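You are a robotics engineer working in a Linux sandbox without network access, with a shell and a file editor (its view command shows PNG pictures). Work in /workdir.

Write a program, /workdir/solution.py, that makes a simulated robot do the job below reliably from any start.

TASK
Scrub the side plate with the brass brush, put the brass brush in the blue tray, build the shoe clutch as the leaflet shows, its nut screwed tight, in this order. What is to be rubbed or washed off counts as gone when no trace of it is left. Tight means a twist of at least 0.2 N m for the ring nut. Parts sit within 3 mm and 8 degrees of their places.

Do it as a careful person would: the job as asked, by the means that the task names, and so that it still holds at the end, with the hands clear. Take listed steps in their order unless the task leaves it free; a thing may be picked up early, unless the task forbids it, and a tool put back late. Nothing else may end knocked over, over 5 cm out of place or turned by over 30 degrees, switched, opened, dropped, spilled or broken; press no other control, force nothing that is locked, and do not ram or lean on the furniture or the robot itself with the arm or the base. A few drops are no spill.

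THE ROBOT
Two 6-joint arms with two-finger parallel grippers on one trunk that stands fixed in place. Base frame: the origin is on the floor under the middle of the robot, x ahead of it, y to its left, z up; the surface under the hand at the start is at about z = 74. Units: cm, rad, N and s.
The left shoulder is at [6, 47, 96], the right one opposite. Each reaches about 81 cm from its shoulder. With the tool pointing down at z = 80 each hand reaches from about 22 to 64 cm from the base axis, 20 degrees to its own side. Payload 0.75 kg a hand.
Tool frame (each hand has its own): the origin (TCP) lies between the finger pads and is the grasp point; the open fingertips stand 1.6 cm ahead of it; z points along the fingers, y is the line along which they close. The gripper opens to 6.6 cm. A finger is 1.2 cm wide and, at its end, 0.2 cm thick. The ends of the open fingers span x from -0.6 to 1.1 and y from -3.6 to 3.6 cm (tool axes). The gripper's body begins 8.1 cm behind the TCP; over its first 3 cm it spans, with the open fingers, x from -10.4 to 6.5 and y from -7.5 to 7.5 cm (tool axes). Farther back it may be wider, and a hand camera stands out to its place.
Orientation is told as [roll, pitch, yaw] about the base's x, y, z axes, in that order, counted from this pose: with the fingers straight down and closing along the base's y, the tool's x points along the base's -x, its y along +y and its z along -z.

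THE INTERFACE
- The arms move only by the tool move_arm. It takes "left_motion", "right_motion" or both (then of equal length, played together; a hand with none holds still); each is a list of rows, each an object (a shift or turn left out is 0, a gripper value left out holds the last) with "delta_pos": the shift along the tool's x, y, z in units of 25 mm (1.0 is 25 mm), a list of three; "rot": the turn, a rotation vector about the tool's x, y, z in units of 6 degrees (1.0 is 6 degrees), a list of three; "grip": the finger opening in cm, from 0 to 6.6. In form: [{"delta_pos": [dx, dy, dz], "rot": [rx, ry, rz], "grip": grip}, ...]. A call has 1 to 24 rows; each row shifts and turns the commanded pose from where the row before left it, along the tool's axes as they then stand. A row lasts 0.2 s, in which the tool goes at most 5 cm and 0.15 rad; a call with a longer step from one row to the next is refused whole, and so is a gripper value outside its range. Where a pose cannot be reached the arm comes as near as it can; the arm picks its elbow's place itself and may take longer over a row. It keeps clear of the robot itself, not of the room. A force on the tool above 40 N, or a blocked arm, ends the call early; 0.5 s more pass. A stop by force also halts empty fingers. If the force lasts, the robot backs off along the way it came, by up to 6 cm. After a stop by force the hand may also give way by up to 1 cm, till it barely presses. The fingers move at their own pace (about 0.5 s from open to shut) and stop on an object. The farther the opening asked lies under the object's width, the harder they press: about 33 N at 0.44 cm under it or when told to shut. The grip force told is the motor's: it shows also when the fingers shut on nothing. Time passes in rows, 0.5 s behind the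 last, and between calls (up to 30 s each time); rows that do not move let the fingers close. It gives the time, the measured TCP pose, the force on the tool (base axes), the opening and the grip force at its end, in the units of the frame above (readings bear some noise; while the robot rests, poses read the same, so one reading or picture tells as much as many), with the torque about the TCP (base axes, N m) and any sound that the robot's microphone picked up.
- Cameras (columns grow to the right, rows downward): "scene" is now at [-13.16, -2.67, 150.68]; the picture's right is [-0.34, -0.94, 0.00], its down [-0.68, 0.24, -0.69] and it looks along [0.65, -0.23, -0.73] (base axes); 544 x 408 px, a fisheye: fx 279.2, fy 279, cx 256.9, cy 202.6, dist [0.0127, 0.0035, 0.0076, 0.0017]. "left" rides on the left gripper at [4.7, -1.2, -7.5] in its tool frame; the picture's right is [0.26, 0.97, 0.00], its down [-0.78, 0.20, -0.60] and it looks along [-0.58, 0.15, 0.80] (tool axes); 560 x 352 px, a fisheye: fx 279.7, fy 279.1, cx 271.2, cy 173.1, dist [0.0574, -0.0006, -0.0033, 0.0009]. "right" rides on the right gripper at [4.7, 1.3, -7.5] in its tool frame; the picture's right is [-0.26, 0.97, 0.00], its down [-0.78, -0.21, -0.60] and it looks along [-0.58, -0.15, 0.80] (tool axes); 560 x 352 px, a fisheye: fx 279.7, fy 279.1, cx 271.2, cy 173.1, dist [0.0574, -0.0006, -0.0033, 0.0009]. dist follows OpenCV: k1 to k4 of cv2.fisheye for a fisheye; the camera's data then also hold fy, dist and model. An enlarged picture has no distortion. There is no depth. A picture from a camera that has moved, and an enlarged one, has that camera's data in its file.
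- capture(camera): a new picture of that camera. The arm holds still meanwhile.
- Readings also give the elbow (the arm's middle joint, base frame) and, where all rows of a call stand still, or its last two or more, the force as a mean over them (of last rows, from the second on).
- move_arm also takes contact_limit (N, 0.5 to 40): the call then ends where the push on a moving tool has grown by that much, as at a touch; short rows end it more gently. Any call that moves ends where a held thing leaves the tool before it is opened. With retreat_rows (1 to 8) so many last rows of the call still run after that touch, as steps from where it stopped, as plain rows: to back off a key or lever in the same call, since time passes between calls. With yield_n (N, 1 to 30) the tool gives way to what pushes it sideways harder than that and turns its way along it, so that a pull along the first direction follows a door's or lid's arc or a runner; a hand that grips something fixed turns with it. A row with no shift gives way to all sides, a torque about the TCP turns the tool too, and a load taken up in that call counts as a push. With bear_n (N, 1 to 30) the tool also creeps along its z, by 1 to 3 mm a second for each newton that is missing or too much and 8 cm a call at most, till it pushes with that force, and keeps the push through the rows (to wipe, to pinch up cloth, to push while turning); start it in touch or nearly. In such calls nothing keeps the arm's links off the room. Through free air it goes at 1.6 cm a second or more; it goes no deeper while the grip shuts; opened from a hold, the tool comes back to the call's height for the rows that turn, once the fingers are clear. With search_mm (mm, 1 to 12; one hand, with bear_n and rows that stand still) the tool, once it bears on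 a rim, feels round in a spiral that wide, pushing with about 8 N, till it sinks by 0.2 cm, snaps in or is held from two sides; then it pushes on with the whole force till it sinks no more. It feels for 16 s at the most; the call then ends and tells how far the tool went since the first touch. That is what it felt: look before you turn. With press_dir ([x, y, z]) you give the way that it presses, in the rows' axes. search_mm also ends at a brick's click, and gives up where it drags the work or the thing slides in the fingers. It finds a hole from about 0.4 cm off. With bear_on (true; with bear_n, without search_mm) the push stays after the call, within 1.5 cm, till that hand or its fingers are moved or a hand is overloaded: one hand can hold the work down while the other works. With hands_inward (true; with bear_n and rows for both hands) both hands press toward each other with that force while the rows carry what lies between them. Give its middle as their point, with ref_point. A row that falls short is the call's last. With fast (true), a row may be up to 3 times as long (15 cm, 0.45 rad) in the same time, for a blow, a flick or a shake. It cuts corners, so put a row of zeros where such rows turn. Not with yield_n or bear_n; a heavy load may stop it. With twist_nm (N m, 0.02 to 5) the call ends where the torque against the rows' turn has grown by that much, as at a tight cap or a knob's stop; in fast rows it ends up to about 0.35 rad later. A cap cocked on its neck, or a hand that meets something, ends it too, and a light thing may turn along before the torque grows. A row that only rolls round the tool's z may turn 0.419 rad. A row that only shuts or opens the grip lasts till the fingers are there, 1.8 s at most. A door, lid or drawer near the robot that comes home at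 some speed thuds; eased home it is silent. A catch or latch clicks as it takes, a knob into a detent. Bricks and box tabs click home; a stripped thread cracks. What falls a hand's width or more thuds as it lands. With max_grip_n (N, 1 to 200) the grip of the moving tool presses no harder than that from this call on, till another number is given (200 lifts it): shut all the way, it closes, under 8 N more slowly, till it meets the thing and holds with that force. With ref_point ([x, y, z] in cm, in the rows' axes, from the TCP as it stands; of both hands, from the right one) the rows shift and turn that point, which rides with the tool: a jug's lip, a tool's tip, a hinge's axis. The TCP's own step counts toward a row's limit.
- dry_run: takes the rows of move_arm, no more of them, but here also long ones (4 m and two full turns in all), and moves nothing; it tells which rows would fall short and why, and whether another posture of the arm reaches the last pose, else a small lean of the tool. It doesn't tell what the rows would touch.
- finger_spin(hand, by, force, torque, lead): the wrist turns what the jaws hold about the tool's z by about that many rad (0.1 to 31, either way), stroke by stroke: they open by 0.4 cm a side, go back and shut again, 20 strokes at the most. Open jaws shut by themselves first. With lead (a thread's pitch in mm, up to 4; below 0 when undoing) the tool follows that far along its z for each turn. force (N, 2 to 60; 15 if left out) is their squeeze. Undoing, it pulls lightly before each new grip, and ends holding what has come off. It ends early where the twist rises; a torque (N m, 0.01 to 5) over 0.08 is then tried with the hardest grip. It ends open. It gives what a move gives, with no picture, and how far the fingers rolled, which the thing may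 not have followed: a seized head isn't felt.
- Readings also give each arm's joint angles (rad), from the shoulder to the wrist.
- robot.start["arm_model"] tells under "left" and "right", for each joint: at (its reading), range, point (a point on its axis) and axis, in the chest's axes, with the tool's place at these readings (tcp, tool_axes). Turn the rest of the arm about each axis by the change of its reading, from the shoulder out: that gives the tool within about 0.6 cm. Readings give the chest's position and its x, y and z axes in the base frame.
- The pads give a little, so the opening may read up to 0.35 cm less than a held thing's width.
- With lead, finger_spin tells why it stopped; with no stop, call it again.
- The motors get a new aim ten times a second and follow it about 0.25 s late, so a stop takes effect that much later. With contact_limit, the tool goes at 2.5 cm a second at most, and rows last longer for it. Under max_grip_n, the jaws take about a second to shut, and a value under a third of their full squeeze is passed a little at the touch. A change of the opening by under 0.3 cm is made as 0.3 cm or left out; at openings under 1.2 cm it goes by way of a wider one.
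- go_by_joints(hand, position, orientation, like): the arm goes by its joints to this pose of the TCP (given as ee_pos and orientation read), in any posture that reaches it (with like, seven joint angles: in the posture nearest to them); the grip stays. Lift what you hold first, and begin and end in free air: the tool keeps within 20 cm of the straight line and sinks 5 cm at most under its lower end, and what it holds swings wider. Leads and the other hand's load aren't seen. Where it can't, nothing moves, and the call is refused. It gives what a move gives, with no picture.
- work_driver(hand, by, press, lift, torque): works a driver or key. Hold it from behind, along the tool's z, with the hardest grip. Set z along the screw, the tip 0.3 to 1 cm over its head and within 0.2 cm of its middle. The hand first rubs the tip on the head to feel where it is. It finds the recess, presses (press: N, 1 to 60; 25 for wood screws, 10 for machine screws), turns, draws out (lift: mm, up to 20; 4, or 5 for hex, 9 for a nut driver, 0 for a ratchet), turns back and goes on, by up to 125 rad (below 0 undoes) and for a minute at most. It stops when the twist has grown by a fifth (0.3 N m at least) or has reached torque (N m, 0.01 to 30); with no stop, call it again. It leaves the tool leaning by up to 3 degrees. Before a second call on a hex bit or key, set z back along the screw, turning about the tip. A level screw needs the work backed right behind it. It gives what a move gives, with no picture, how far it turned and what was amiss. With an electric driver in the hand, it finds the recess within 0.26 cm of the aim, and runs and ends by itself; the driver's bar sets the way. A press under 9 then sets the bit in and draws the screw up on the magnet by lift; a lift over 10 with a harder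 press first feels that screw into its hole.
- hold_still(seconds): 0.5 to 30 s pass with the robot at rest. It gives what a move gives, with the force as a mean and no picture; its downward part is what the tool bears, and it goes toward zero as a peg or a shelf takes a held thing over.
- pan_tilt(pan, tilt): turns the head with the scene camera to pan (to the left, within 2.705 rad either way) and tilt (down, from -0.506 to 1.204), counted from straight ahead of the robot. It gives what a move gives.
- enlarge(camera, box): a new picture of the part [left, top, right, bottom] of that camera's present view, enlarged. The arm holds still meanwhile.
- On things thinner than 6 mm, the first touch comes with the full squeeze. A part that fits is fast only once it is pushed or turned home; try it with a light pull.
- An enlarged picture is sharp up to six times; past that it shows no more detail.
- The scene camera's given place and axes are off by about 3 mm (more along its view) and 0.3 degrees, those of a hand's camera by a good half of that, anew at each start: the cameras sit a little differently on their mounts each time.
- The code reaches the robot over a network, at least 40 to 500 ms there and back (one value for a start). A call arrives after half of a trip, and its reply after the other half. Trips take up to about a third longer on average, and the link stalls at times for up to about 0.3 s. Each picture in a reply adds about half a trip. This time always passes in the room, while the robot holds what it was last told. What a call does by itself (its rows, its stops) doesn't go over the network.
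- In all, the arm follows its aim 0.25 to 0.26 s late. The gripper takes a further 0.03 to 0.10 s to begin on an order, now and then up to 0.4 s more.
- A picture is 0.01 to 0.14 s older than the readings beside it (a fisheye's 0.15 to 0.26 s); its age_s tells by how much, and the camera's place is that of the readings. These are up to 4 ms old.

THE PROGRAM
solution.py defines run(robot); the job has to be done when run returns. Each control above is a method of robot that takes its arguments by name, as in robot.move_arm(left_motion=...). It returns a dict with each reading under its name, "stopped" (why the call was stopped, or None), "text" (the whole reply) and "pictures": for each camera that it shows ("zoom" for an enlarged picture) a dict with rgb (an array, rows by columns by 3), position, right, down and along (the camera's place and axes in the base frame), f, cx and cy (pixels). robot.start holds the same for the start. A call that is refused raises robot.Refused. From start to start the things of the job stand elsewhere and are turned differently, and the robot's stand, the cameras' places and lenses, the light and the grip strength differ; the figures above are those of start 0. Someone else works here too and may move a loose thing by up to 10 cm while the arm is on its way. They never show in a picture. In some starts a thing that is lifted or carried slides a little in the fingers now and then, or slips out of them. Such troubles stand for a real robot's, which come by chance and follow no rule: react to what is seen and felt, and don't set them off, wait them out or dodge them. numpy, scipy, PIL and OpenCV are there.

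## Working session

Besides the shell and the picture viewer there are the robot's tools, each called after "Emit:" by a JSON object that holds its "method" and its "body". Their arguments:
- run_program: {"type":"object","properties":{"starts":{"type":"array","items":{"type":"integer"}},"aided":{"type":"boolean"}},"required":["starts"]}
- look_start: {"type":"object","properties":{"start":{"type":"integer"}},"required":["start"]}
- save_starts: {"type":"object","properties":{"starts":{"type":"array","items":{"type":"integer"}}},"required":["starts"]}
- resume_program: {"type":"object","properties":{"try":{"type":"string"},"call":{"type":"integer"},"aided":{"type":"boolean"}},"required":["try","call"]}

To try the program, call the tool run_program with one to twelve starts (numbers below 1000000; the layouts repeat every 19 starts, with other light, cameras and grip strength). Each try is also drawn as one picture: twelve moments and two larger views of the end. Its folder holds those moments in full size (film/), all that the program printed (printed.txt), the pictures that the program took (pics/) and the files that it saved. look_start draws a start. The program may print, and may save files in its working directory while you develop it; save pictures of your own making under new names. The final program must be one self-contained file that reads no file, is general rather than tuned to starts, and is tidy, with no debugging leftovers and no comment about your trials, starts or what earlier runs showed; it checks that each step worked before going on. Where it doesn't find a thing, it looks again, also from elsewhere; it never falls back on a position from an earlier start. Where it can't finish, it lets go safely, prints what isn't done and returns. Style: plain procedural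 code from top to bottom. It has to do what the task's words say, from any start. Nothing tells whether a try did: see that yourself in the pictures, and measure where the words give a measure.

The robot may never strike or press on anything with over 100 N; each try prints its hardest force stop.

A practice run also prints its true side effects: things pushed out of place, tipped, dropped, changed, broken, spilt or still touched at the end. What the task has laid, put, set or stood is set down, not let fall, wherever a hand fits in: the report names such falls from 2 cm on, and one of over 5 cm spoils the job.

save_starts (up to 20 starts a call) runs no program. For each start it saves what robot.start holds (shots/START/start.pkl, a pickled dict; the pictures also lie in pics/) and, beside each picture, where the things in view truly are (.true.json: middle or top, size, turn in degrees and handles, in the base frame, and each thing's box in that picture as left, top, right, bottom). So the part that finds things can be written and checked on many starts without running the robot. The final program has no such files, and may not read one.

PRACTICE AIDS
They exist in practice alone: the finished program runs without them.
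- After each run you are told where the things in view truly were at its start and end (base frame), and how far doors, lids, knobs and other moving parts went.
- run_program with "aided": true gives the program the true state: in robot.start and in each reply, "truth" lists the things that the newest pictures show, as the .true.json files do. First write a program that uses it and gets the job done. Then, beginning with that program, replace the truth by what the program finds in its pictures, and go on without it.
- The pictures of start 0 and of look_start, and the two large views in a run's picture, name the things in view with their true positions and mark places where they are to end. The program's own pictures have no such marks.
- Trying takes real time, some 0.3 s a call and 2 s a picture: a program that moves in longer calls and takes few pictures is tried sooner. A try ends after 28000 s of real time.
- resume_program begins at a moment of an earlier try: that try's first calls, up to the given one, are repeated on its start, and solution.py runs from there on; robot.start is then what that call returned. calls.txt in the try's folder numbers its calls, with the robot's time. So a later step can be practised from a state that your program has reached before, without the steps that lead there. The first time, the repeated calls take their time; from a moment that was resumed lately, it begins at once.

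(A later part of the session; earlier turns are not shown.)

```bash
cd /workdir; cat src/f_plan.py
```

```text
# ---------------------------------------------------------------- choosing grasps and ways
# A grasp is the tool's pose in the thing's frame before and after it shuts, the width between the pads, and a cost.

TIP = np.array([0.28, 0.0, 1.66])  # the middle between the fingertips, in the tool's frame
STAND_OFF = 4.5
BRISTLES = np.array([6.35, 0.0, 0.0])
chance = np.random.default_rng(0)


def finger_points(opening):
    """Points on the two fingers, in the tool's frame."""
    points = []
    for back in (0, 0.5, 1.1, 1.8, 2.5, 3.1, 3.7, 4.3, 4.9, 5.7, 6.6):
        xs = np.linspace(-0.205 - 0.36 * back, 0.757 + 0.21 * back, 3 + int(0.7 * back))
        points += [(x, opening / 2 + min(0.29 + 0.42 * back, 2.8), TIP[2] - back) for x in xs]
        points += [(x, opening / 2 + 0.02 + 0.096 * back, TIP[2] - back) for x in xs[[0, -1]]]
    return np.array([points, np.array(points) * [1, -1, 1]])


def body_points():
    """Points on the gripper's body, its camera and its camera bracket."""
    boxes = [((-3, 3, 4), (-7.5, 7.5, 8), (-11, -8.1, 2)), ((-10.4, -4.8, 4), (-2.6, 2.6, 3), (-13, -8.1, 2)),
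             ((4.3, 6.5, 2), (-2.6, 2.6, 3), (-11, -8.1, 2)), ((3.6, 5.6, 2), (-2.4, 2.4, 3), (-6.9, -6.9, 1)),
             ((-3.2, 2.6, 3), (-6.3, 6.3, 6), (-6.3, -6.3, 1)), ((-3.5, 3.5, 2), (-4, 4, 2), (-20, -14, 3))]
    return np.vstack([list(itertools.product(*(np.linspace(*span) for span in box))) for box in boxes])


BODY = body_points()
PAD_CORNERS = [(-1.5, 0, -2), (-0.205, 0, 1.66), (0.757, 0, 1.66), (1.51, 0, -2)]
PAD = np.vstack([line(a, b, 0.05)[:, :3] for a, b in zip(PAD_CORNERS, PAD_CORNERS[1:])])


def placed(poses, points):
    """The same points in each of a stack of poses."""
    return np.einsum("nij,kj->nki", poses[:, :3, :3], points) + poses[:, None, :3, 3]


def hand_gaps(tools, opening, things):
    """For each tool pose, the least gap between the things and the fingers, and the body."""
    fingers = gap_to(things, placed(tools, finger_points(opening).reshape(-1, 3))).min(1)
    return fingers, gap_to(things, placed(tools, BODY)).min(1)


def pinches(point, closing, width, pitches, cost=0.0):
    """Grasps from above with the pads on either side of a point, swung about the closing line by the pitches."""
    for pitch, flip in itertools.product(rad(pitches), (1, -1)):
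        z = turn(pitch * closing) @ -UP
        axes = np.c_[np.cross(flip * closing, z), flip * closing, z]
        tip = point + 0.6 * np.sin(pitch) * np.cross(UP, closing)
        yield frame(tip - axes @ TIP, axes), width, cost + 0.25 * np.sin(pitch) ** 2 + 0.1 * (axes[2, 0] > 0.1)


def wall_pinches(angle, inner, outer, top, depth, lean, pitches, cost=0.0):
    """Grasps across a curved wall, so deep below its top, with the hand leaning outward to clear the shaft.

    The inner pad bears on the wall with both its edges, so the wall centres itself on that chord."""
    outward, ahead = polar(1, angle), polar(1, angle + 90)
    for pose, _, total in pinches(O, outward, 0, pitches, cost):
        pad = apply(pose, PAD)
        rise = top - depth - pad[:, 2].min()
        span = pad[pad[:, 2] + rise < top] @ ahead
        chord = np.sqrt(inner ** 2 - np.ptp(span) ** 2 / 4)
        pose = shifted(pose, (chord + outer) / 2 * outward - (span.min() + span.max()) / 2 * ahead + rise * UP)
        yield turned_about(pose, polar(chord, angle, top), rad(lean) * ahead), round(outer - chord, 1), total


def when_turned(way, grasps):
    """Grasps that are told for a thing turned that way, in the thing's own frame."""
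    return [(frame(axes=way.T) @ pose, width, cost) for pose, width, cost in grasps]


def grasp_table(groups, dip=0.0):
    """With a dip, the fingertips go so much farther down before they shut, to bear on what the thing lies on."""
    poses, widths, costs = zip(*itertools.chain(*groups))
    return dict(pose=np.array(poses), held=np.array(poses), width=np.array(widths), cost=np.array(costs), dip=np.full(len(costs), dip))


def with_leaning(grasps, rolls):
    """The grasps with the hand leaning across the brush by each of the rolls; as the fingers shut, the brush rolls into line."""
    tables = []
    for roll in rolls:
        poses = [turned_about(pose, apply(pose, TIP) + 0.2 * UP, [rad(roll), 0, 0]) for pose in grasps["pose"]]
        tables.append(dict(grasps, pose=np.array(poses), cost=grasps["cost"] + abs(roll) / 100))
    return joined(*tables)


def joined(*tables):
    return {key: np.concatenate([table[key] for table in tables]) for key in tables[0]}


def some(grasps, which):
    return {key: values[which] for key, values in grasps.items()}


def both_ways(*pitches):
    return sorted({sign * pitch for pitch in pitches for sign in (1, -1)})


def plate_grasps(lean):
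    """The thin plate stays between the pads only if they are upright and not swung far.

    They go beside a pin, with the camera on top, from where it sees past the plate."""
    grasps = grasp_table(wall_pinches(a, 1.87, 4.8, 0.2, 0.62, lean, both_ways(pitch), abs(pitch - 28) / 14)
                         for a in range(0, 360, 4) if a % 120 > 92 for pitch in (24, 28, 32, 37, 42))
    return some(grasps, grasps["pose"][:, 2, 0] < 0)


PLATE_LEAN, PLATE_TIP = 2, 10  # the plate is tipped to go on, so that the inner finger clears the shaft
ELBOW_BEND = {"drum": 0.35, "plate": -0.1}
SWINGS = both_ways(0, 12, 24, 33, 40, 47, 54)
ALL_ROUND = SWINGS + both_ways(60, 120, 130, 140, 150, 165, 180)
ACROSS = polar(1, 90)
GRASPS = {
    "shoe": grasp_table(wall_pinches(a, 2.443, 4.895, SHOE_HEIGHT, 0.75, 5, SWINGS, abs(a - 38) / 150) for a in range(20, 66, 9)),
    "plate": dict(plate_grasps(PLATE_LEAN), pose_at_goal=plate_grasps(PLATE_LEAN + PLATE_TIP)["pose"]),
    "drum": grasp_table(pinches(3.45 * UP, polar(1, a), 4.0, SWINGS + both_ways(60)) for a in range(0, 180, 10)),
    "nut": grasp_table(pinches(0.62 * UP, polar(1, a), 2.81, ALL_ROUND) for a in range(0, 180, 10)),
    "brush": grasp_table(pinches([x, 0, z], ACROSS, width, SWINGS, cost) for x, z, width, cost in
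                         ((-5.5, 2.0, 1.6, 0.1), (-2, 2.0, 1.6, 0), (1.5, 0.9, 1.05, 0.1), (3.5, 0.9, 1.2, 0.15), (6.35, 0.8, 1.3, 0.25))),
}
SCRUBBING_GRASP = some(grasp_table([pinches(BRISTLES + 1.15 * UP, ACROSS, 1.3, [-5])]), [0])
FLAT_PLATE_GRASPS = grasp_table([wall_pinches(a, 1.87, 4.8, 0.2, 0.02, 0, SWINGS) for a in range(0, 360, 20)], 0.6)
GRASPS_FOR_PASSING = {
    "brush": joined(with_leaning(GRASPS["brush"], both_ways(0, 14, 22, 30)),
                    with_leaning(grasp_table(when_turned(way, pinches(way @ [x, 0, 2.2] - 0.25 * UP, ACROSS, 1.7, SWINGS))
                                             for way in WAYS_TO_LIE["brush"][1:] for x in (-5.5, -2)), both_ways(0, 14, 24))),
    "shoe": grasp_table([when_turned(OVERTURNED, wall_pinches(-a, 2.443, 4.895, 0, 0.7, 0, SWINGS)) for a in (15, 38, 65)]
                        + [when_turned(way, pinches(way @ polar(3.6, a, 0.75), ACROSS, 1.5, SWINGS))
                           for way in WAYS_TO_LIE["shoe"][2:] for a in (0, 12, 65, 78)]),
}


def opening_for(width):
    return min(OPEN, width + 1.5)


def reach_ease(hand, name, tools, rise):
    """1 where the arm has room to spare at these poses, above and behind them; below 0 where it has none."""
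    rooms = [joint_room(hand, poses, ELBOW_BEND.get(name, 0))
             for poses in (tools, raised_by(tools, rise), backed_off(tools, STAND_OFF))]
    most = 1 - 0.035 * np.maximum(strain(hand, tools), 0) * (name == "drum")
    return np.where(tools[..., 2, 2] < -0.45, np.minimum(np.min(rooms, 0) / 0.25, most), -9)


def grasp_ease(hand, name, poses, grasps, rise=2.0, play=None):
    """As reach_ease, for grasps of a thing at these poses, counting also the room around the hand.

    A pose of the tool that has been tried in vain counts for less."""
    tools = poses @ grasps["pose"]
    ease = reach_ease(hand, name, tools, rise)
    for width in np.unique(grasps["width"]):
        which = np.flatnonzero((ease > -0.3) & (grasps["width"] == width))
        if len(which):
            things = things_near(tools[which, :3, 3].mean(0), 20 + np.ptp(tools[which, :3, 3], axis=0).max(), but=[name])
            opening = opening_for(width) if play is None else width + play
            fingers, body = hand_gaps(tools[which], opening, things)
            behind = hand_gaps(backed_off(tools[which], 2.0), opening, things)[0]
            ease[which] = np.min([ease[which], (np.minimum(fingers, behind) - 0.03) / 0.22, (body - 0.3) / 1.2], 0)
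    for tried in arms[hand]["tried"]:
        change = inverse(tried) @ tools
        ease[(ease > 0) & (norm(change[:, :3, 3], axis=1) < 2.5) & (np.trace(change, axis1=1, axis2=2) > 3.85)] *= 0.65
    return ease


def goal_options(name, goals, grasps, rise, hands):
    """For each hand, the ease of each grasp at the goal that suits it best, and that goal's number."""
    options, grasps = {}, dict(grasps, pose=grasps.get("pose_at_goal", grasps["pose"]))
    for hand in hands:
        eases = np.array([reach_ease(hand, name, goal @ grasps["pose"], rise) for goal in goals])
        for k in range(len(goals)):
            worthwhile = (eases[k] > -0.3) & (eases[k] >= np.sort(eases, 0)[-min(3, len(goals))])
            eases[k, ~worthwhile] = -9
            eases[k, worthwhile] = grasp_ease(hand, name, goals[k], some(grasps, worthwhile), rise, 0.15)
        options[hand] = (eases.max(0), eases.argmax(0))
    return options


def free_spots(name):
    """Upright poses of a thing on the board or on the table to its left, well clear of the other things.

    The plate can be taken well only from its posts. To be turned over, the nut is stood on its rim."""
    thing = world[name][0]
    if thing is PLATE:
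        return np.array([pose_of("board") @ frame(PLATE_STAND, rot_z(rad(yaw))) for yaw in range(0, 360, 15)])
    lying = rot_y(rad(-5.5)) if thing is BRUSH else UPRIGHT
    turns = [rot_z(rad(yaw)) @ lying for yaw in range(0, 360, 90 if thing["period"] == 0 else 15)]
    if thing is NUT and lean_of(pose_of(name)) > rad(60):
        turns += [rot_z(rad(yaw)) @ rot_x(np.pi / 2) for yaw in range(0, 360, 20)]
    lifts = [-((thing["skin"] - thing["middle"]) @ axes[2]).min() for axes in turns]
    others = things_near(O, np.inf, but=[name, "board"]) + [(dict(BOARD, boxes=BOARD["boxes"][2:]), pose_of("board"))]
    found = []
    for low, high, z in (((-15, -25), (15, 25), 0.0), ((-21, 27.5), (1, 41), TABLE_Z - BOARD_Z)):
        spots = np.array([posed_at(thing, np.array([x, y, z + lift]), axes) for x in np.arange(low[0] + 2, high[0], 2.5)
                          for y in np.arange(low[1] + 3, high[1], 2.5) for axes, lift in zip(turns, lifts)])
        points = placed(spots, thing["skin"][::1 + len(thing["skin"]) // 40])
        inside = ((points[..., :2] > low) & (points[..., :2] < high)).all((1, 2))
        points[..., 2] = 1.2
        found += list(pose_of("board") @ spots[inside][gap_to(others, apply(pose_of("board"), points[inside])).min(1) > 1.8])
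    return np.array(found)


def worth(ease):
    """A lack of room counts thrice."""
    return np.minimum(ease, 3 * ease)


def plan_move(name, goals, final_grasps, rise, hands=HANDS, detours=2):
    """The next move that brings a thing to one of the goals, by way of free spots if need be.

    Gives (merit, hand, grasp, pose to bring it to, whether that is a goal)."""
    finals = goal_options(name, goals, final_grasps, rise, hands)
    plans = [(-9, None, None, None, False)]
    for hand, (ease, goal) in finals.items():
        usable = np.flatnonzero(ease > -0.3)
        grasps, there = some(final_grasps, usable), ease[usable]
        here = grasp_ease(hand, name, pose_of(name), grasps)
        merits = worth(np.minimum(here, there)) + 0.45 * (here >= np.minimum(there, 0)) - grasps["cost"]
        plans += [(merits[k], hand, some(grasps, k), goals[goal[usable[k]]], True) for k in np.argsort(-merits)[:1]]
    if max(plan[0] for plan in plans) < (0.0 if name == "plate" else 0.95):
        plans += plans_by_spot(name, finals, final_grasps, detours)
    return max(plans, key=lambda plan: plan[0])


def plans_by_spot(name, finals, final_grasps, detours):
    """Moves that set a thing down where one of the final grasps can take it and raise it again."""
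    spots, grasps = free_spots(name), FLAT_PLATE_GRASPS if name == "plate" else GRASPS[world[name][0]["name"]]
    if not len(spots):
        return []

    def best_few(hand, table, ease, per_strain=0.0):
        return [(hand, table, k, np.minimum(ease[k], 1 - per_strain * strain(hand, spots @ table["pose"][k])))
                for k in np.argsort(table["cost"] - ease)[:24] if ease[k] > -0.2]

    def best_at_spots(options):
        merits = np.array([worth(np.minimum(ease, reach_ease(hand, name, spots @ table["pose"][k], 2.0))) - table["cost"][k]
                           for hand, table, k, ease in options])
        return merits.max(0), [options[k] for k in merits.argmax(0)]

    def merit_at(s, hand, table, k, ease):
        return worth(min(ease[s], grasp_ease(hand, name, spots[s], some(table, [k]))[0])) - table["cost"][k]

    firsts = [o for hand in HANDS for o in best_few(hand, grasps, grasp_ease(hand, name, pose_of(name), grasps))]
    seconds = [o for hand, (ease, _) in finals.items() for o in best_few(hand, final_grasps, ease, 0.25 * (name == "drum"))]
    if not (firsts and seconds):
        return []
    (first_merit, first), (second_merit, second) = best_at_spots(firsts), best_at_spots(seconds)
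    way = 0.002 * norm(spots[:, :3, 3] - pose_of(name)[:3, 3], axis=1)
    plans = []
    for s in np.argsort(way - np.minimum(first_merit, second_merit) - 0.2 * (first_merit + second_merit))[:60]:
        merits, (hand, table, k, _) = (merit_at(s, *first[s]), merit_at(s, *second[s])), first[s]
        plans.append((min(merits) + 0.1 * min(np.ptp(merits), 1) - way[s], hand, some(table, k), spots[s], False))
    if detours > 1 and max(plan[0] for plan in plans) < 0.3:
        good = [s for s in np.argsort(-second_merit)[:300:10] if merit_at(s, *second[s]) > 0.4]
        if good:
            merit, hand, grasp, spot, _ = plan_move(name, spots[good], grasps, 2.0, HANDS, 1)
            plans.append((min(merit, 1) - 0.4, hand, grasp, spot, False))
    return plans


def plan_hand_over(name, goals, final_grasps, rise, hands):
    """How one hand can take a thing that lies on its side or far off, and hold it out for the other to take the right way.

    Gives (merit, (giver, its grasp, the pose to hold the thing in, the taker's grasp), the goal for that or None)."""
    thing, plans = world[name][0], [(-9, None, None)]
    gives, plain = GRASPS_FOR_PASSING[thing["name"]], GRASPS[thing["name"]]
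    points = apply(pose_of("board"), chance.uniform([-14, -14, 9], [-3, 14, 18], (4000, 3)))
    poses = np.array([posed_at(thing, *pair) for pair in zip(points, Rotation.from_quat(chance.normal(size=(4000, 4))).as_matrix())])
    things, finals = things_near(O, np.inf, but=[name]), goal_options(name, goals, final_grasps, rise, hands)

    def holding_ease(hand, grasp):
        tools = poses @ grasp["held"]
        room = np.minimum(joint_room(hand, tools), joint_room(hand, backed_off(tools, 6)))
        own_side = 0.25 - np.sign(SHOULDERS[hand][1]) * tools[:, 1, 2]
        return np.min([room / 0.3, own_side / 0.6, (0.4 - tools[:, 2, 2]) / 0.6, np.ones(len(tools))], 0)

    def best_few(table, merits, aims):
        return [(merits[k], some(table, k), aims[k]) for k in np.argsort(-merits)[:16] if merits[k] > -0.8]

    for giver, taker in (HANDS, HANDS[::-1]):
        takes = best_few(plain, 0.6 - plain["cost"], [None] * len(plain["cost"]))
        if taker in finals:
            takes += best_few(final_grasps, finals[taker][0] + 0.2 - final_grasps["cost"], np.array(goals)[finals[taker][1]])
        eases = [holding_ease(taker, take) for _, take, _ in takes]
        for first, give, _ in best_few(gives, grasp_ease(giver, name, pose_of(name), gives) - gives["cost"], gives["cost"]):
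            giving = holding_ease(giver, give) - 0.02 * (points[:, 2] - BOARD_Z)
            for (second, take, goal), ease in zip(takes, eases):
                tools = np.array([backed_off(take["pose"], distance) for distance in (0, 2, 5)])
                fingers, body = hand_gaps(tools, opening_for(take["width"]), [(hand_shape(give["width"] + 1), give["held"])])
                apart = min(fingers.min() / 0.5, (body.min() - 0.8) / 1.5, 1)
                for s in np.argsort(-np.minimum(giving, ease))[:4 * int(apart > 0)]:
                    clear = min(gaps.min() for gaps in hand_gaps(poses[s] @ np.array([give["held"], *tools]), 4, things)) / 3
                    merits = (first, second, apart, giving[s], ease[s], min(clear, 1))
                    plans.append((0.7 * min(merits) + 0.3 * np.mean(merits), (giver, give, poses[s], take), goal))
    return max(plans, key=lambda plan: plan[0])


def raised(hand, pose, z):
    """The pose lifted to height z, and drawn toward the shoulder as far as the arm needs."""
    if z <= pose[2, 3]:
        return pose
    pose = raised_by(pose, z - pose[2, 3])
    for _ in range(20):
        if joints_for(hand, as_read(hand, pose))[2] < 0.75:
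            pose = shifted(pose, polar(-0.5, np.degrees(bearing(hand, pose[:3, 3]))))
    return pose


def hand_points(hand, opening=None):
    """Points on the hand and on its load, in the tool's frame."""
    arm = arms[hand]
    load = [apply(arm["in_hand"], world[arm["holds"]][0]["skin"])] if arm["holds"] else []
    return np.vstack([BODY, *finger_points(opening or arm["width"]), *load])


def travel(robot, hand, goal, opening=None):
    """Go to a true pose by the lowest way that keeps the hand and its load clear of everything."""
    start, points = tool_pose(hand), hand_points(hand, opening)
    things, best = things_near(O, np.inf, but=[arms[hand]["holds"]]) + [hand_as_thing(other(hand))], (-np.inf, None)
    for back, z in itertools.product((0, 9), (0, 83, 87, 91, 95, 100)):
        ends = [backed_off(end, back) if joint_room(hand, backed_off(end, back)) > 0 else end for end in (start, goal)]
        corners = [start, *(raised(hand, end, z) for end in ends), goal]
        path = [pose for a, b in zip(corners, corners[1:]) if not np.allclose(a, b) for pose in by_joints(hand, a, b)] or [goal]
        poses = np.array([start] + [between(a, b, share) for a, b in zip([start] + path, path) for share in (0.33, 0.67, 1)])
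        gaps = gap_to(things, placed(poses, points)).min(1)
        wanted = np.minimum(*(gaps[end] + 0.25 * norm(poses[:, :3, 3] - poses[end, :3, 3], axis=1) for end in (0, -1)))
        climbs = np.maximum(-np.diff(joints_for(hand, as_read(hand, poses))[:, 1]), 0) * (strain(hand, poses[1:]) > 0)
        spare = (gaps - np.minimum(wanted, 2.5)).min() - 50 * climbs.sum() * bears_drum(hand)
        best = max(best, (spare - 0.005 * z - 0.02 * back, path), key=lambda way: way[0])
        if spare > -0.3:
            break
    move(robot, hand, best[1], opening)


def is_parked(hand):
    return norm(tool_pose(hand)[:3, 3] - park_pose(hand)[:3, 3]) < 4


def park(robot, hand):
    """Take a hand out of the way. Its error holds only in part for the next place, and not at all if too large to be true."""
    arm = arms[hand]
    if not is_parked(hand):
        travel(robot, hand, park_pose(hand))
        arm["offset"] = 0.75 * arm["offset"]
    if norm(turn_vector(arm["twist"])) > rad(12) or norm(arm["offset"]) > 3:
        correct_hand(hand, arm["read"])
```

```bash
cd /workdir; cat src/g_hands.py src/h_scrub.py
```

```text
# ---------------------------------------------------------------- looking, taking and putting down

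CLEAR_ENOUGH = {"shoe": 0.55, "nut": 0.5, "plate": 0.45, "drum": 0.45, "holder": 0.36, "brush": 0.42, "tray": 0.35}


def hand_camera(hand):
    return seen_from(arms[hand]["lens"], tool_pose(hand) @ arms[hand]["mount"])


def behind_fingers(picture, hand):
    return dict(picture, mask=painted(picture, apply(tool_pose(hand), finger_points(arms[hand]["width"])), 4))


def behind_load(picture, hand):
    """The picture without what a held plate covers, which is too thin to stop a line of sight by its shape."""
    pieces = apply(pose_of("plate"), PLATE_PIECES) if arms[hand]["holds"] == "plate" else []
    return dict(picture, mask=picture["mask"] | painted(picture, pieces, 2))


def hand_picture(robot, hand, point, radius):
    return behind_fingers(zoom(robot, hand, hand_camera(hand), point, radius), hand)


def see_thing(picture, hand, name, reach):
    """Where a thing that lies within reach of its expected place appears in a hand's picture.

    From close by only a piece of the brush shows, too little to tell how it is turned."""
    (thing, pose), middle = world[name], middle_of(name)
    others = things_near(middle, thing["radius"], but=[name, "board", "surroundings"]) + [hand_as_thing(other(hand))]
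    nearer = unit(picture["position"] - middle) * min(reach / 2, 1.2)
    slack, turns = (1.0, 0.1), [O, *(pose[:3, k] * rad(a) for k in range("hulls" in thing, 3) for a in (6, -6))]
    if thing is BRUSH and reach < 1:
        slack, turns = (1.0, 0.002), [O]
    best = fit(picture, thing, [shifted(pose, k * nearer) for k in ((-1, 0, 1) if reach > 1 else (0,))], reach, others, slack)
    if best[1] < 0.6 or "hulls" in thing:
        guesses = [shifted(turned_about(pose, middle, vector), k * nearer) for vector in turns for k in (-1, 0, 1)]
        again = fit(picture, thing, guesses, reach + 1.2, others, slack, 12 if "hulls" in thing else 6)
        best = max(best, again, key=lambda found: found[1] - 0.05 * abs(apply(found[0], thing["middle"]) - middle)[2])
    if best[1] < CLEAR_ENOUGH[thing["name"]] and reach >= 2 and "hulls" not in thing:
        guesses = [shifted(turned_about(pose, middle, chance.normal(0, 0.08, 3)), chance.normal(0, 1.5, 3)) for _ in range(80)]
        again = fit(picture, thing, guesses, reach, others, slack, 10)
        best = again if again[1] > 0.6 else best
    as_expected = norm(apply(best[0], thing["middle"]) - middle) < 0.8
    if best[1] < CLEAR_ENOUGH[thing["name"]] * (0.7 if as_expected and reach < 1 else 1):
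        raise Failed(f"the {name} is not where it was seen")
    return best[0]


def see_load(picture, hand):
    """Find how the held thing lies in the hand; it may have slid, or swung about the pads."""
    check_load(hand)
    arm = arms[hand]
    thing, view = world[arm["holds"]][0], seen_from(picture, arm["mount"])
    slack = (0.3, 0.1, 0.3, 0.02, 0.25, 0.03) if thing is BRUSH else (0.4, 0.2, 0.4, 0.1, 0.25, 0.15)
    best = fit(view, thing, [arm["in_hand"]], 0.4, (), slack)
    if best[1] < 0.6:
        guesses = [turned_about(arm["in_hand"], TIP, rad([0, swing, spin]))
                   for swing in range(-36, 37, 9) for spin in ((0,) if thing is BRUSH else (-10, 0, 10))]
        best = max(best, fit(view, thing, guesses, 1.0, (), slack, 5), key=lambda found: found[1] - 0.05 * (found is not best))
    if best[1] < 0.35:
        raise Failed(f"the {arm['holds']} is not clear to see in the {hand} hand")
    arm["in_hand"] = best[0]
    carry_along(hand)


def look_at_load(robot, hand):
    name = arms[hand]["holds"]
    point = (middle_of(name) + apply(tool_pose(hand), TIP)) / 2
    see_load(hand_picture(robot, hand, point, world[name][0]["radius"] + 1.5), hand)


def look_at(robot, hand, fixture, reach=0.4):
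    """Find where the hand truly is by a thing that stands still, and how its load lies in it. Gives the picture."""
    load = arms[hand]["holds"]
    picture = hand_picture(robot, hand, (middle_of(fixture) + middle_of(load or fixture)) / 2, 9)
    if load:
        see_load(picture, hand)
    seen = see_thing(behind_load(picture, hand), hand, fixture, reach)
    if fixture == "plate":
        seen = turned_about(seen, seen[:3, 3], (yaw_of(pose_of(fixture)) - yaw_of(seen)) * UP)
    correct_hand(hand, pose_of(fixture) @ inverse(seen) @ tool_pose(hand))
    return seen_from(picture, tool_pose(hand) @ arms[hand]["mount"])


def viewpoint(hand, tool):
    """A pose drawn back till the hand and its load are well clear, and to the side if the load hides the holder."""
    arm, points = arms[hand], hand_points(hand)
    away, things = unit(0.35 * UP - (tool @ arm["mount"])[:3, 2]), things_near(tool[:3, 3], 25, but=[arm["holds"]])
    view, choices = behind_load(behind_fingers(hand_camera(hand), hand), hand), []
    for aside in itertools.product(range(-6, 7, 3), range(-6, 7, 3), [0]):
        poses = [shifted(tool, distance * away + aside) for distance in range(3, 13)]
        pose = next((pose for pose in poses if gap_to(things, apply(pose, points)).min() > 2), poses[-1])
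        shown, at_most = (len(visible_edges(seen_from(camera, pose @ arm["mount"]), *world["holder"])) for camera in (view, arm["lens"]))
        choices.append((shown / max(at_most, 1) - 0.03 * norm(aside) + 5 * min(joint_room(hand, pose), 0), pose))
    return max(choices, key=lambda choice: choice[0])[1]


def go(robot, hand, tool, opening=None):
    move(robot, hand, straight(tool_pose(hand), tool), opening)


def load_to(hand, pose):
    """The tool pose that brings the load to a pose, if the arm can get there."""
    tool = pose @ inverse(arms[hand]["in_hand"])
    if joint_room(hand, tool) < -0.1:
        raise Failed(f"the {arms[hand]['holds']} lies so in the hand that its place is out of reach")
    return tool


def close_on(robot, hand, name, grasp):
    """Bring the fingers around a thing by sight, and shut them on it."""
    arm, thing = arms[hand], world[name][0]

    def look(reach):
        point = (middle_of(name) + apply(pose_of(name) @ grasp["pose"], TIP)) / 2
        seen = see_thing(hand_picture(robot, hand, point, thing["radius"] + reach + 1), hand, name, reach)
        if hand_with(name):
            correct_hand(hand, pose_of(name) @ inverse(seen) @ tool_pose(hand))
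        else:
            too_high = apply(seen, thing["middle"])[2] - middle_of(name)[2]
            if abs(too_high - arm["offset"][2]) > 2.2:
                raise Failed(f"the {name} is not where it was seen")
            world[name] = (thing, raised_by(seen, -too_high))
            correct_hand(hand, raised_by(tool_pose(hand), -too_high))
        return pose_of(name) @ grasp["pose"]

    arm["tried"].append(pose_of(name) @ grasp["pose"])
    travel(robot, hand, backed_off(pose_of(name) @ grasp["pose"], STAND_OFF), opening_for(grasp["width"]))
    go(robot, hand, backed_off(look(2.5), 2.2))
    tool = look(0.7)
    for _ in range(3):
        follow(robot, hand, straight(tool_pose(hand), tool))
        tool = look(0.5)
        beside, above = norm((tool_pose(hand) - tool)[:2, 3]), (tool_pose(hand) - tool)[2, 3]
        if beside < 0.3 and -0.25 < above < 0.1:
            break
    if norm((tool_pose(hand) - tool)[:3, 3]) > 0.9:
        raise Failed(f"the fingers do not get around the {name}")
    in_hand, expected = inverse(tool_pose(hand)) @ pose_of(name), inverse(grasp["pose"])
    slide = (in_hand - expected)[:3, 3] * [1, 0, 1]
    if grasp["dip"]:
        follow(robot, hand, straight(tool_pose(hand), shifted(tool, -grasp["dip"] * pose_of(name)[:3, 2]), 0.3))
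    set_grip(robot, hand, 0)
    if not -0.7 < arm["width"] - grasp["width"] < 0.4:
        raise Failed(f"the fingers shut to {arm['width']:.1f} cm on the {name}")
    arm.update(holds=name, taken_at=tool, in_hand=shifted(inverse(grasp["held"]), slide))


def is_on_shaft(name):
    beside, above = norm((middle_of(name) - middle_of("holder"))[:2]), (pose_of(name) - pose_of("holder"))[2, 3]
    return beside < 1.0 and above < SHAFT_TOP + 0.3


def drag_nearer(robot, hand):
    """Slide the drum along what it stands on, past the other things, till the shoulder can raise it."""
    start, tool, points = pose_of("drum")[:3, 3], tool_pose(hand), hand_points(hand)
    things, heading, ways = things_near(O, np.inf, but=["drum"]), bearing(hand, start), []
    for distance, angle in itertools.product(range(2, 17, 2), range(-75, 76, 15)):
        spot = start - polar(distance, np.degrees(heading) + angle)
        end = shifted(turned_about(tool, start, (bearing(hand, spot) - heading) * UP), spot - start)
        x, y, z = apply(inverse(pose_of("board")), spot)
        if (x > -17 if z < -0.6 else abs(x) < 13 and abs(y) < 23) and joint_room(hand, end) > 0:
            path = straight(tool, end)
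            gap = gap_to(things, placed(np.array(path), points) + 0.9 * UP).min()
            ways.append((3 * min(gap, 0.8) - 0.3 * max(strain(hand, end) + 2, 0) - 0.02 * distance, path))
    if ways:
        follow(robot, hand, max(ways, key=lambda way: way[0])[1])
    if strain(hand, tool_pose(hand)) > 3:
        raise Failed(f"the drum stands too far out for the {hand} arm to raise it")


def lift_clear(robot, hand):
    """Lift the load straight up, and off the pins or the shaft if it is on them."""
    if arms[hand]["holds"] == "drum" and not bears_drum(hand) and strain(hand, tool_pose(hand)) > 0:
        drag_nearer(robot, hand)
    thing, pose = world[arms[hand]["holds"]]
    rise, tool = 4.0 if thing is DRUM else 2.5, tool_pose(hand)
    if norm((pose - pose_of("holder"))[:2, 3]) < 2.5:
        top = pose_of("holder")[2, 3] + (PIN_TOP if thing is SHOE else SHAFT_TOP)
        rise = max(1.0, top + rise / 2 - apply(pose, thing["skin"])[:, 2].min())
    move(robot, hand, [raised_by(tool, height) for height in (0.2, 0.5, *np.linspace(0.9, rise, int(rise / 0.8) + 1))])


def take(robot, hand, name, grasp):
    """Grasp a thing and lift it; the drum is too heavy to be drawn off the shaft again."""
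    park(robot, other(hand))
    close_on(robot, hand, name, grasp)
    if not (name == "drum" and is_on_shaft(name)):
        lift_clear(robot, hand)
        look_at_load(robot, hand)


def let_go(robot, hand, play=1.4):
    """Open the fingers by so much and draw them back."""
    arm = arms[hand]
    arm["holds"] = None
    set_grip(robot, hand, arm["width"] + play)
    away = [raised_by(backed_off(tool_pose(hand), back), 0.5) for back in (3.5, 2.0, 0.5)]
    follow(robot, hand, straight(tool_pose(hand), next((pose for pose in away if joint_room(hand, pose) > -0.1), away[-1])))


def put_down(robot, hand, pose):
    """Set the load down in a pose, aiming lower till the soft arm shows that it rests."""
    arm = arms[hand]
    travel(robot, hand, raised_by(pose, 2.5) @ inverse(arm["in_hand"]))
    with contextlib.suppress(Failed):
        look_at_load(robot, hand)
    go(robot, hand, raised_by(pose, 1.2) @ inverse(arm["in_hand"]))
    for depth in (0.5, 1.1):
        aim = raised_by(pose, -depth) @ inverse(arm["in_hand"])
        if not follow(robot, hand, straight(tool_pose(hand), aim, 0.5)) or (tool_pose(hand) - aim)[2, 3] > 0.25:
            break
    check_load(hand)
    world[arm["holds"]] = (world[arm["holds"]][0], pose)
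    let_go(robot, hand)


def set_aside(robot, hand):
    """Put the load upright on a free spot, or else back where it was taken."""
    arm, name = arms[hand], arms[hand]["holds"]
    spots, grasp = free_spots(name), grasp_table([[(inverse(arm["in_hand"]), arm["width"], 0.0)]])
    way = 0.01 * norm(spots[:, :3, 3] - (pose_of(name)[:3, 3] + apply(pose_of("board"), [-8, 0, 0])) / 2, axis=1)
    if bears_drum(hand) and strain(hand, tool_pose(hand)) > 0:
        shoulder = joints_for(hand, as_read(hand, raised_by(spots, 2.5) @ grasp["pose"][0]))[:, 1]
        way += 10 * np.maximum(joints_for(hand, arm["read"])[1] - shoulder, 0)
    best = np.argsort(way - reach_ease(hand, name, spots @ grasp["pose"][0], 3.0))[:60]
    merit, spot = max((grasp_ease(hand, name, spots[s], grasp)[0] - way[s], s) for s in best)
    back = brought_to_rest(world[name][0], arm["taken_at"] @ arm["in_hand"], -UP, things_near(O, np.inf, but=[name]))
    put_down(robot, hand, spots[spot] if merit > -0.5 else back)


def free_hand(robot, hand):
    """After a trouble, set down what a hand still holds, or else open it and draw it back."""
    arm = arms[hand]
    for _ in range(3):
        stands = arm["holds"] == "drum" and (is_on_shaft("drum") or (tool_pose(hand) - arm["taken_at"])[2, 3] < 0.8 and not bears_drum(hand))
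        if arm["holds"] and not has_lost_load(hand) and not stands:
            with contextlib.suppress(Failed):
                lift_clear(robot, hand)
                return set_aside(robot, hand)
    if arm["holds"] or not is_parked(hand):
        let_go(robot, hand, 0.8)


def hand_over(robot, name, giver, give, pose, take_grasp):
    """Pass a thing from hand to hand in the air. Gives the hand that has it."""
    take(robot, giver, name, give)
    travel(robot, giver, load_to(giver, pose))
    look_at_load(robot, giver)
    taker = other(giver)
    own_error = {key: arms[taker][key] for key in ("offset", "twist")}
    close_on(robot, taker, name, take_grasp)
    let_go(robot, giver)
    park(robot, giver)
    arms[taker].update(own_error)
    look_at_load(robot, taker)
    return taker


def aim_camera(robot, hand, point, pitch, distance):
    """Bring an empty hand to where its camera looks at a point from that far."""
    tool = frame(axes=tool_axes(bearing(hand, point), pitch))
    camera = tool @ arms[hand]["mount"]
    tool = shifted(tool, point - distance * camera[:3, 2] - camera[:3, 3])
    travel(robot, hand, raised(hand, tool, max(90, tool[2, 3] + 0.1)), OPEN)


def look_from_hand(robot, hand, point):
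    """Look over the bench from above with a hand's camera, for what the head cannot see."""
    park(robot, other(hand))
    aim_camera(robot, hand, point, rad(5), 36)
    view = (lambda place, radius: hand_picture(robot, hand, place, radius)), []
    overview = view[0](point, 40)
    with contextlib.suppress(Failed):
        correct_hand(hand, pose_of("holder") @ inverse(see_thing(overview, hand, "holder", 3.5)) @ tool_pose(hand))
        overview = seen_from(overview, tool_pose(hand) @ arms[hand]["mount"])
    return view, overview


def search_for(robot, name):
    """If the survey has missed a thing, look again: on the holder, where it was last, and from the hands."""
    if not missing([name]):
        return
    view = head_view(robot)
    find_on_holder(view, name)
    centres = [middle_of("holder") + UP] + ([apply(last_seen[name], LOOSE[name]["middle"])] if name in last_seen else [])
    for centre in centres:
        if missing([name]) and name != "brush":
            centre[2] = BOARD_Z + (5 if norm((centre - middle_of("holder"))[:2]) < 5 else 1)
            find_at(view, [name], [centre] + [centre + polar(3.5, a) for a in range(0, 360, 60)])
    for (x, y), hand in itertools.product(((9, 0), (9, 20), (-8, 12)), HANDS):
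        if missing([name]):
            side = np.sign(SHOULDERS[hand][1])
            find_loose(*look_from_hand(robot, hand, apply(pose_of("board"), [x, side * y, 1])))
    if missing([name]):
        raise Failed(f"the {name} is nowhere to be seen")


def fetch(robot, name, goals, grasps, rise, hands=HANDS):
    """Get a thing into a hand that can bring it to one of the goals. Gives that hand and goal."""
    for _ in range(4):
        merit, hand, grasp, pose, is_goal = plan_move(name, goals, grasps, rise, hands)
        if merit < -0.1 and world[name][0]["name"] in GRASPS_FOR_PASSING:
            other_merit, moves, goal = plan_hand_over(name, goals, grasps, rise, hands)
            if other_merit > max(merit, -0.7):
                hand = hand_over(robot, name, *moves)
                if goal is not None:
                    return hand, goal
                set_aside(robot, hand)
                continue
        if merit < -1:
            raise Failed(f"no hand can take the {name} where it is to go")
        take(robot, hand, name, grasp)
        if is_goal:
            arms[hand]["tried"].append(pose @ grasp["pose"])
            return hand, pose
        put_down(robot, hand, pose)
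    raise Failed(f"the {name} was set down and taken again to no avail")


# ---------------------------------------------------------------- scrubbing

SECTORS = np.arange(30, 390, 60)
scrubbing = dict(owed=np.full(len(SECTORS), 2), radii=[4.0, 3.9, 3.5, 4.2, 3.7, 4.0, 3.4], rust_tint=None)
done, doubts = set(), []


def brush_on_plate(azimuth, yaw, rise, side=0.0):
    """The bristles on the plate's ring at an azimuth; with the same yaw, the handle lies across the centre."""
    axes = rot_z(rad(yaw))
    point = pose_of("plate")[:3, 3] + polar(scrubbing["radii"][0], azimuth, 0.2 + rise) + polar(side, azimuth + 90)
    return frame(point - axes @ BRISTLES, axes)


def plate_face(robot):
    """Points of the plate's face as the head sees them, with their tint (red against blue) and brightness in %."""
    picture = zoom(robot, "scene", head["lens"], middle_of("plate"), 7)
    pose, quality = fit(picture, PLATE, spun(PLATE, pose_of("plate")), 1.5, (), (0.5, 0.5, 0.1, 0.02, 0.02, 0.1))
    if quality < CLEAR_ENOUGH["plate"] or lean_of(pose) > rad(5):
        raise Failed("the plate does not lie as it did")
    world["plate"] = (PLATE, pose)
    grid = np.array(list(itertools.product(np.arange(-4.6, 4.7, 0.1), np.arange(-4.6, 4.7, 0.1), [0.2])))
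    from_holes = norm(grid[:, None, :2] - np.array(HOLES["plate"])[:, :2], axis=2).min(1)
    points = apply(pose, grid[(np.abs(norm(grid, axis=1) - 3.35) < 1.15) & (from_holes > 0.8)])
    logs = 100 * np.log(cv2.GaussianBlur(picture["rgb"].astype(np.float32), (0, 0), 2.5) + 1)
    colours = sample(logs, project(picture, points)[None])[0]
    return points - pose[:3, 3], colours[:, 0] - colours[:, 2], colours.mean(1)


def rusty_sectors(robot):
    """Which sectors of the plate show rust: browner than bare steel, or darker than their surroundings."""
    points, tint, brightness = plate_face(robot)
    x, y = points[:, :2].T
    terms, keep = np.c_[np.ones(len(x)), x, y, x * x, x * y, y * y], np.ones(len(x), bool)
    for _ in range(4):
        shade = brightness - terms @ np.linalg.lstsq(terms[keep], brightness[keep], rcond=None)[0]
        keep = shade > -2
    rusty = (tint > min(scrubbing["rust_tint"] - 15, np.percentile(tint, 10) + 3)) | (shade < -4)
    off = np.abs(wrap(np.degrees(np.arctan2(y, x))[rusty] - SECTORS[:, None], 360))
    return (off < 36).sum(1) >= 15


def scrub_sector(robot, hand, azimuth, yaw):
    """Feel for the plate with the bristles and rub to and fro along its ring."""
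    def tool(rise, side=0.0):
        return brush_on_plate(azimuth, yaw, rise, side) @ inverse(arms[hand]["in_hand"])

    move(robot, hand, by_joints(hand, tool_pose(hand), tool(1.2)))
    look_at(robot, hand, "plate", 0.8)
    for depth in (0.45, 0.85, 1.25):
        follow(robot, hand, straight(tool_pose(hand), tool(-depth), 0.6))
        touch = (tool_pose(hand) - tool(0))[2, 3]
        if touch + depth > 0.3:
            break
    check_load(hand)
    rubbed = follow(robot, hand, [tool(touch - 0.4, side) for side in 2.4 * np.sin(np.pi / 3 * np.arange(1, 25))])
    check_load(hand)
    go(robot, hand, raised_by(tool_pose(hand), 1.5))
    return rubbed


def scrub_plate(robot):
    """Scrub sector by sector, round after round, till each has had a further pass after it looked clean."""
    for name in ("plate", "brush"):
        search_for(robot, name)
    if lean_of(pose_of("plate")) > rad(5):
        return put_down(robot, *fetch(robot, "plate", free_spots("plate"), FLAT_PLATE_GRASPS, 3.0))
    if scrubbing["rust_tint"] is None:
        scrubbing["rust_tint"] = np.median(plate_face(robot)[1])
    goals = [brush_on_plate(a, a, 0.5) for a in range(0, 360, 30)]
    hand, _ = fetch(robot, "brush", goals, SCRUBBING_GRASP, 3.0, [min(HANDS, key=lambda h: norm(SHOULDERS[h] - middle_of("plate")))])
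    owed, radii = scrubbing["owed"], scrubbing["radii"]

    def tool(azimuth, yaw, rise):
        return brush_on_plate(azimuth, yaw, rise) @ inverse(arms[hand]["in_hand"])

    neutral = min(range(0, 360, 3), key=lambda a: abs(joints_for(hand, as_read(hand, tool(a, a, 0)))[5]))
    angles = wrap(SECTORS - neutral, 360)
    while owed.any() and len(radii) > 1:
        for count, k in enumerate([k for k in np.argsort(angles) if owed[k]]):
            azimuth, yaw = neutral + angles[k], neutral + np.clip(angles[k], -158, 158)
            if not count:
                travel(robot, hand, tool(azimuth, yaw, 3.0))
                look_at(robot, hand, "plate", 2.5)
            owed[k] -= scrub_sector(robot, hand, azimuth, yaw)
        travel(robot, hand, shifted(tool(neutral, neutral, 5.0), [-4, 16 * np.sign(SHOULDERS[hand][1]), 0]))
        owed[rusty_sectors(robot)] = 2
        radii.pop(0)
    if owed.any():
        doubts.append("the side plate may still show a trace of rust")
    done.add("scrubbing")


def brush_is_in_tray():
    """Whether the brush was laid in the tray and has not been seen elsewhere since."""
    if "brush laid" not in done or "brush" not in world:
        return "brush laid" in done
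    x, y, z = apply(inverse(pose_of("tray")) @ pose_of("brush"), [(-8.5, 0, 1.7), (8.5, 0, 1.7)]).T
    return not hand_with("brush") and np.abs(x).max() < 10.05 and np.abs(y).max() < 3.3 and z.max() < 3.6


def stow_brush(robot):
    search_for(robot, "brush")
    goals = [pose_of("tray") @ frame((0, 0, 0.45), rot_z(rad(a)) @ rot_y(rad(-3))) for a in (0, 180)]
    hand = hand_with("brush")
    if hand:
        goal = max(goals, key=lambda goal: joint_room(hand, goal @ inverse(arms[hand]["in_hand"])))
    else:
        hand, goal = fetch(robot, "brush", goals, GRASPS["brush"], 4.0)
    travel(robot, hand, load_to(hand, raised_by(goal, 4)))
    look_at(robot, hand, "tray", 2.0)
    put_down(robot, hand, goal)
    done.add("brush laid")
```

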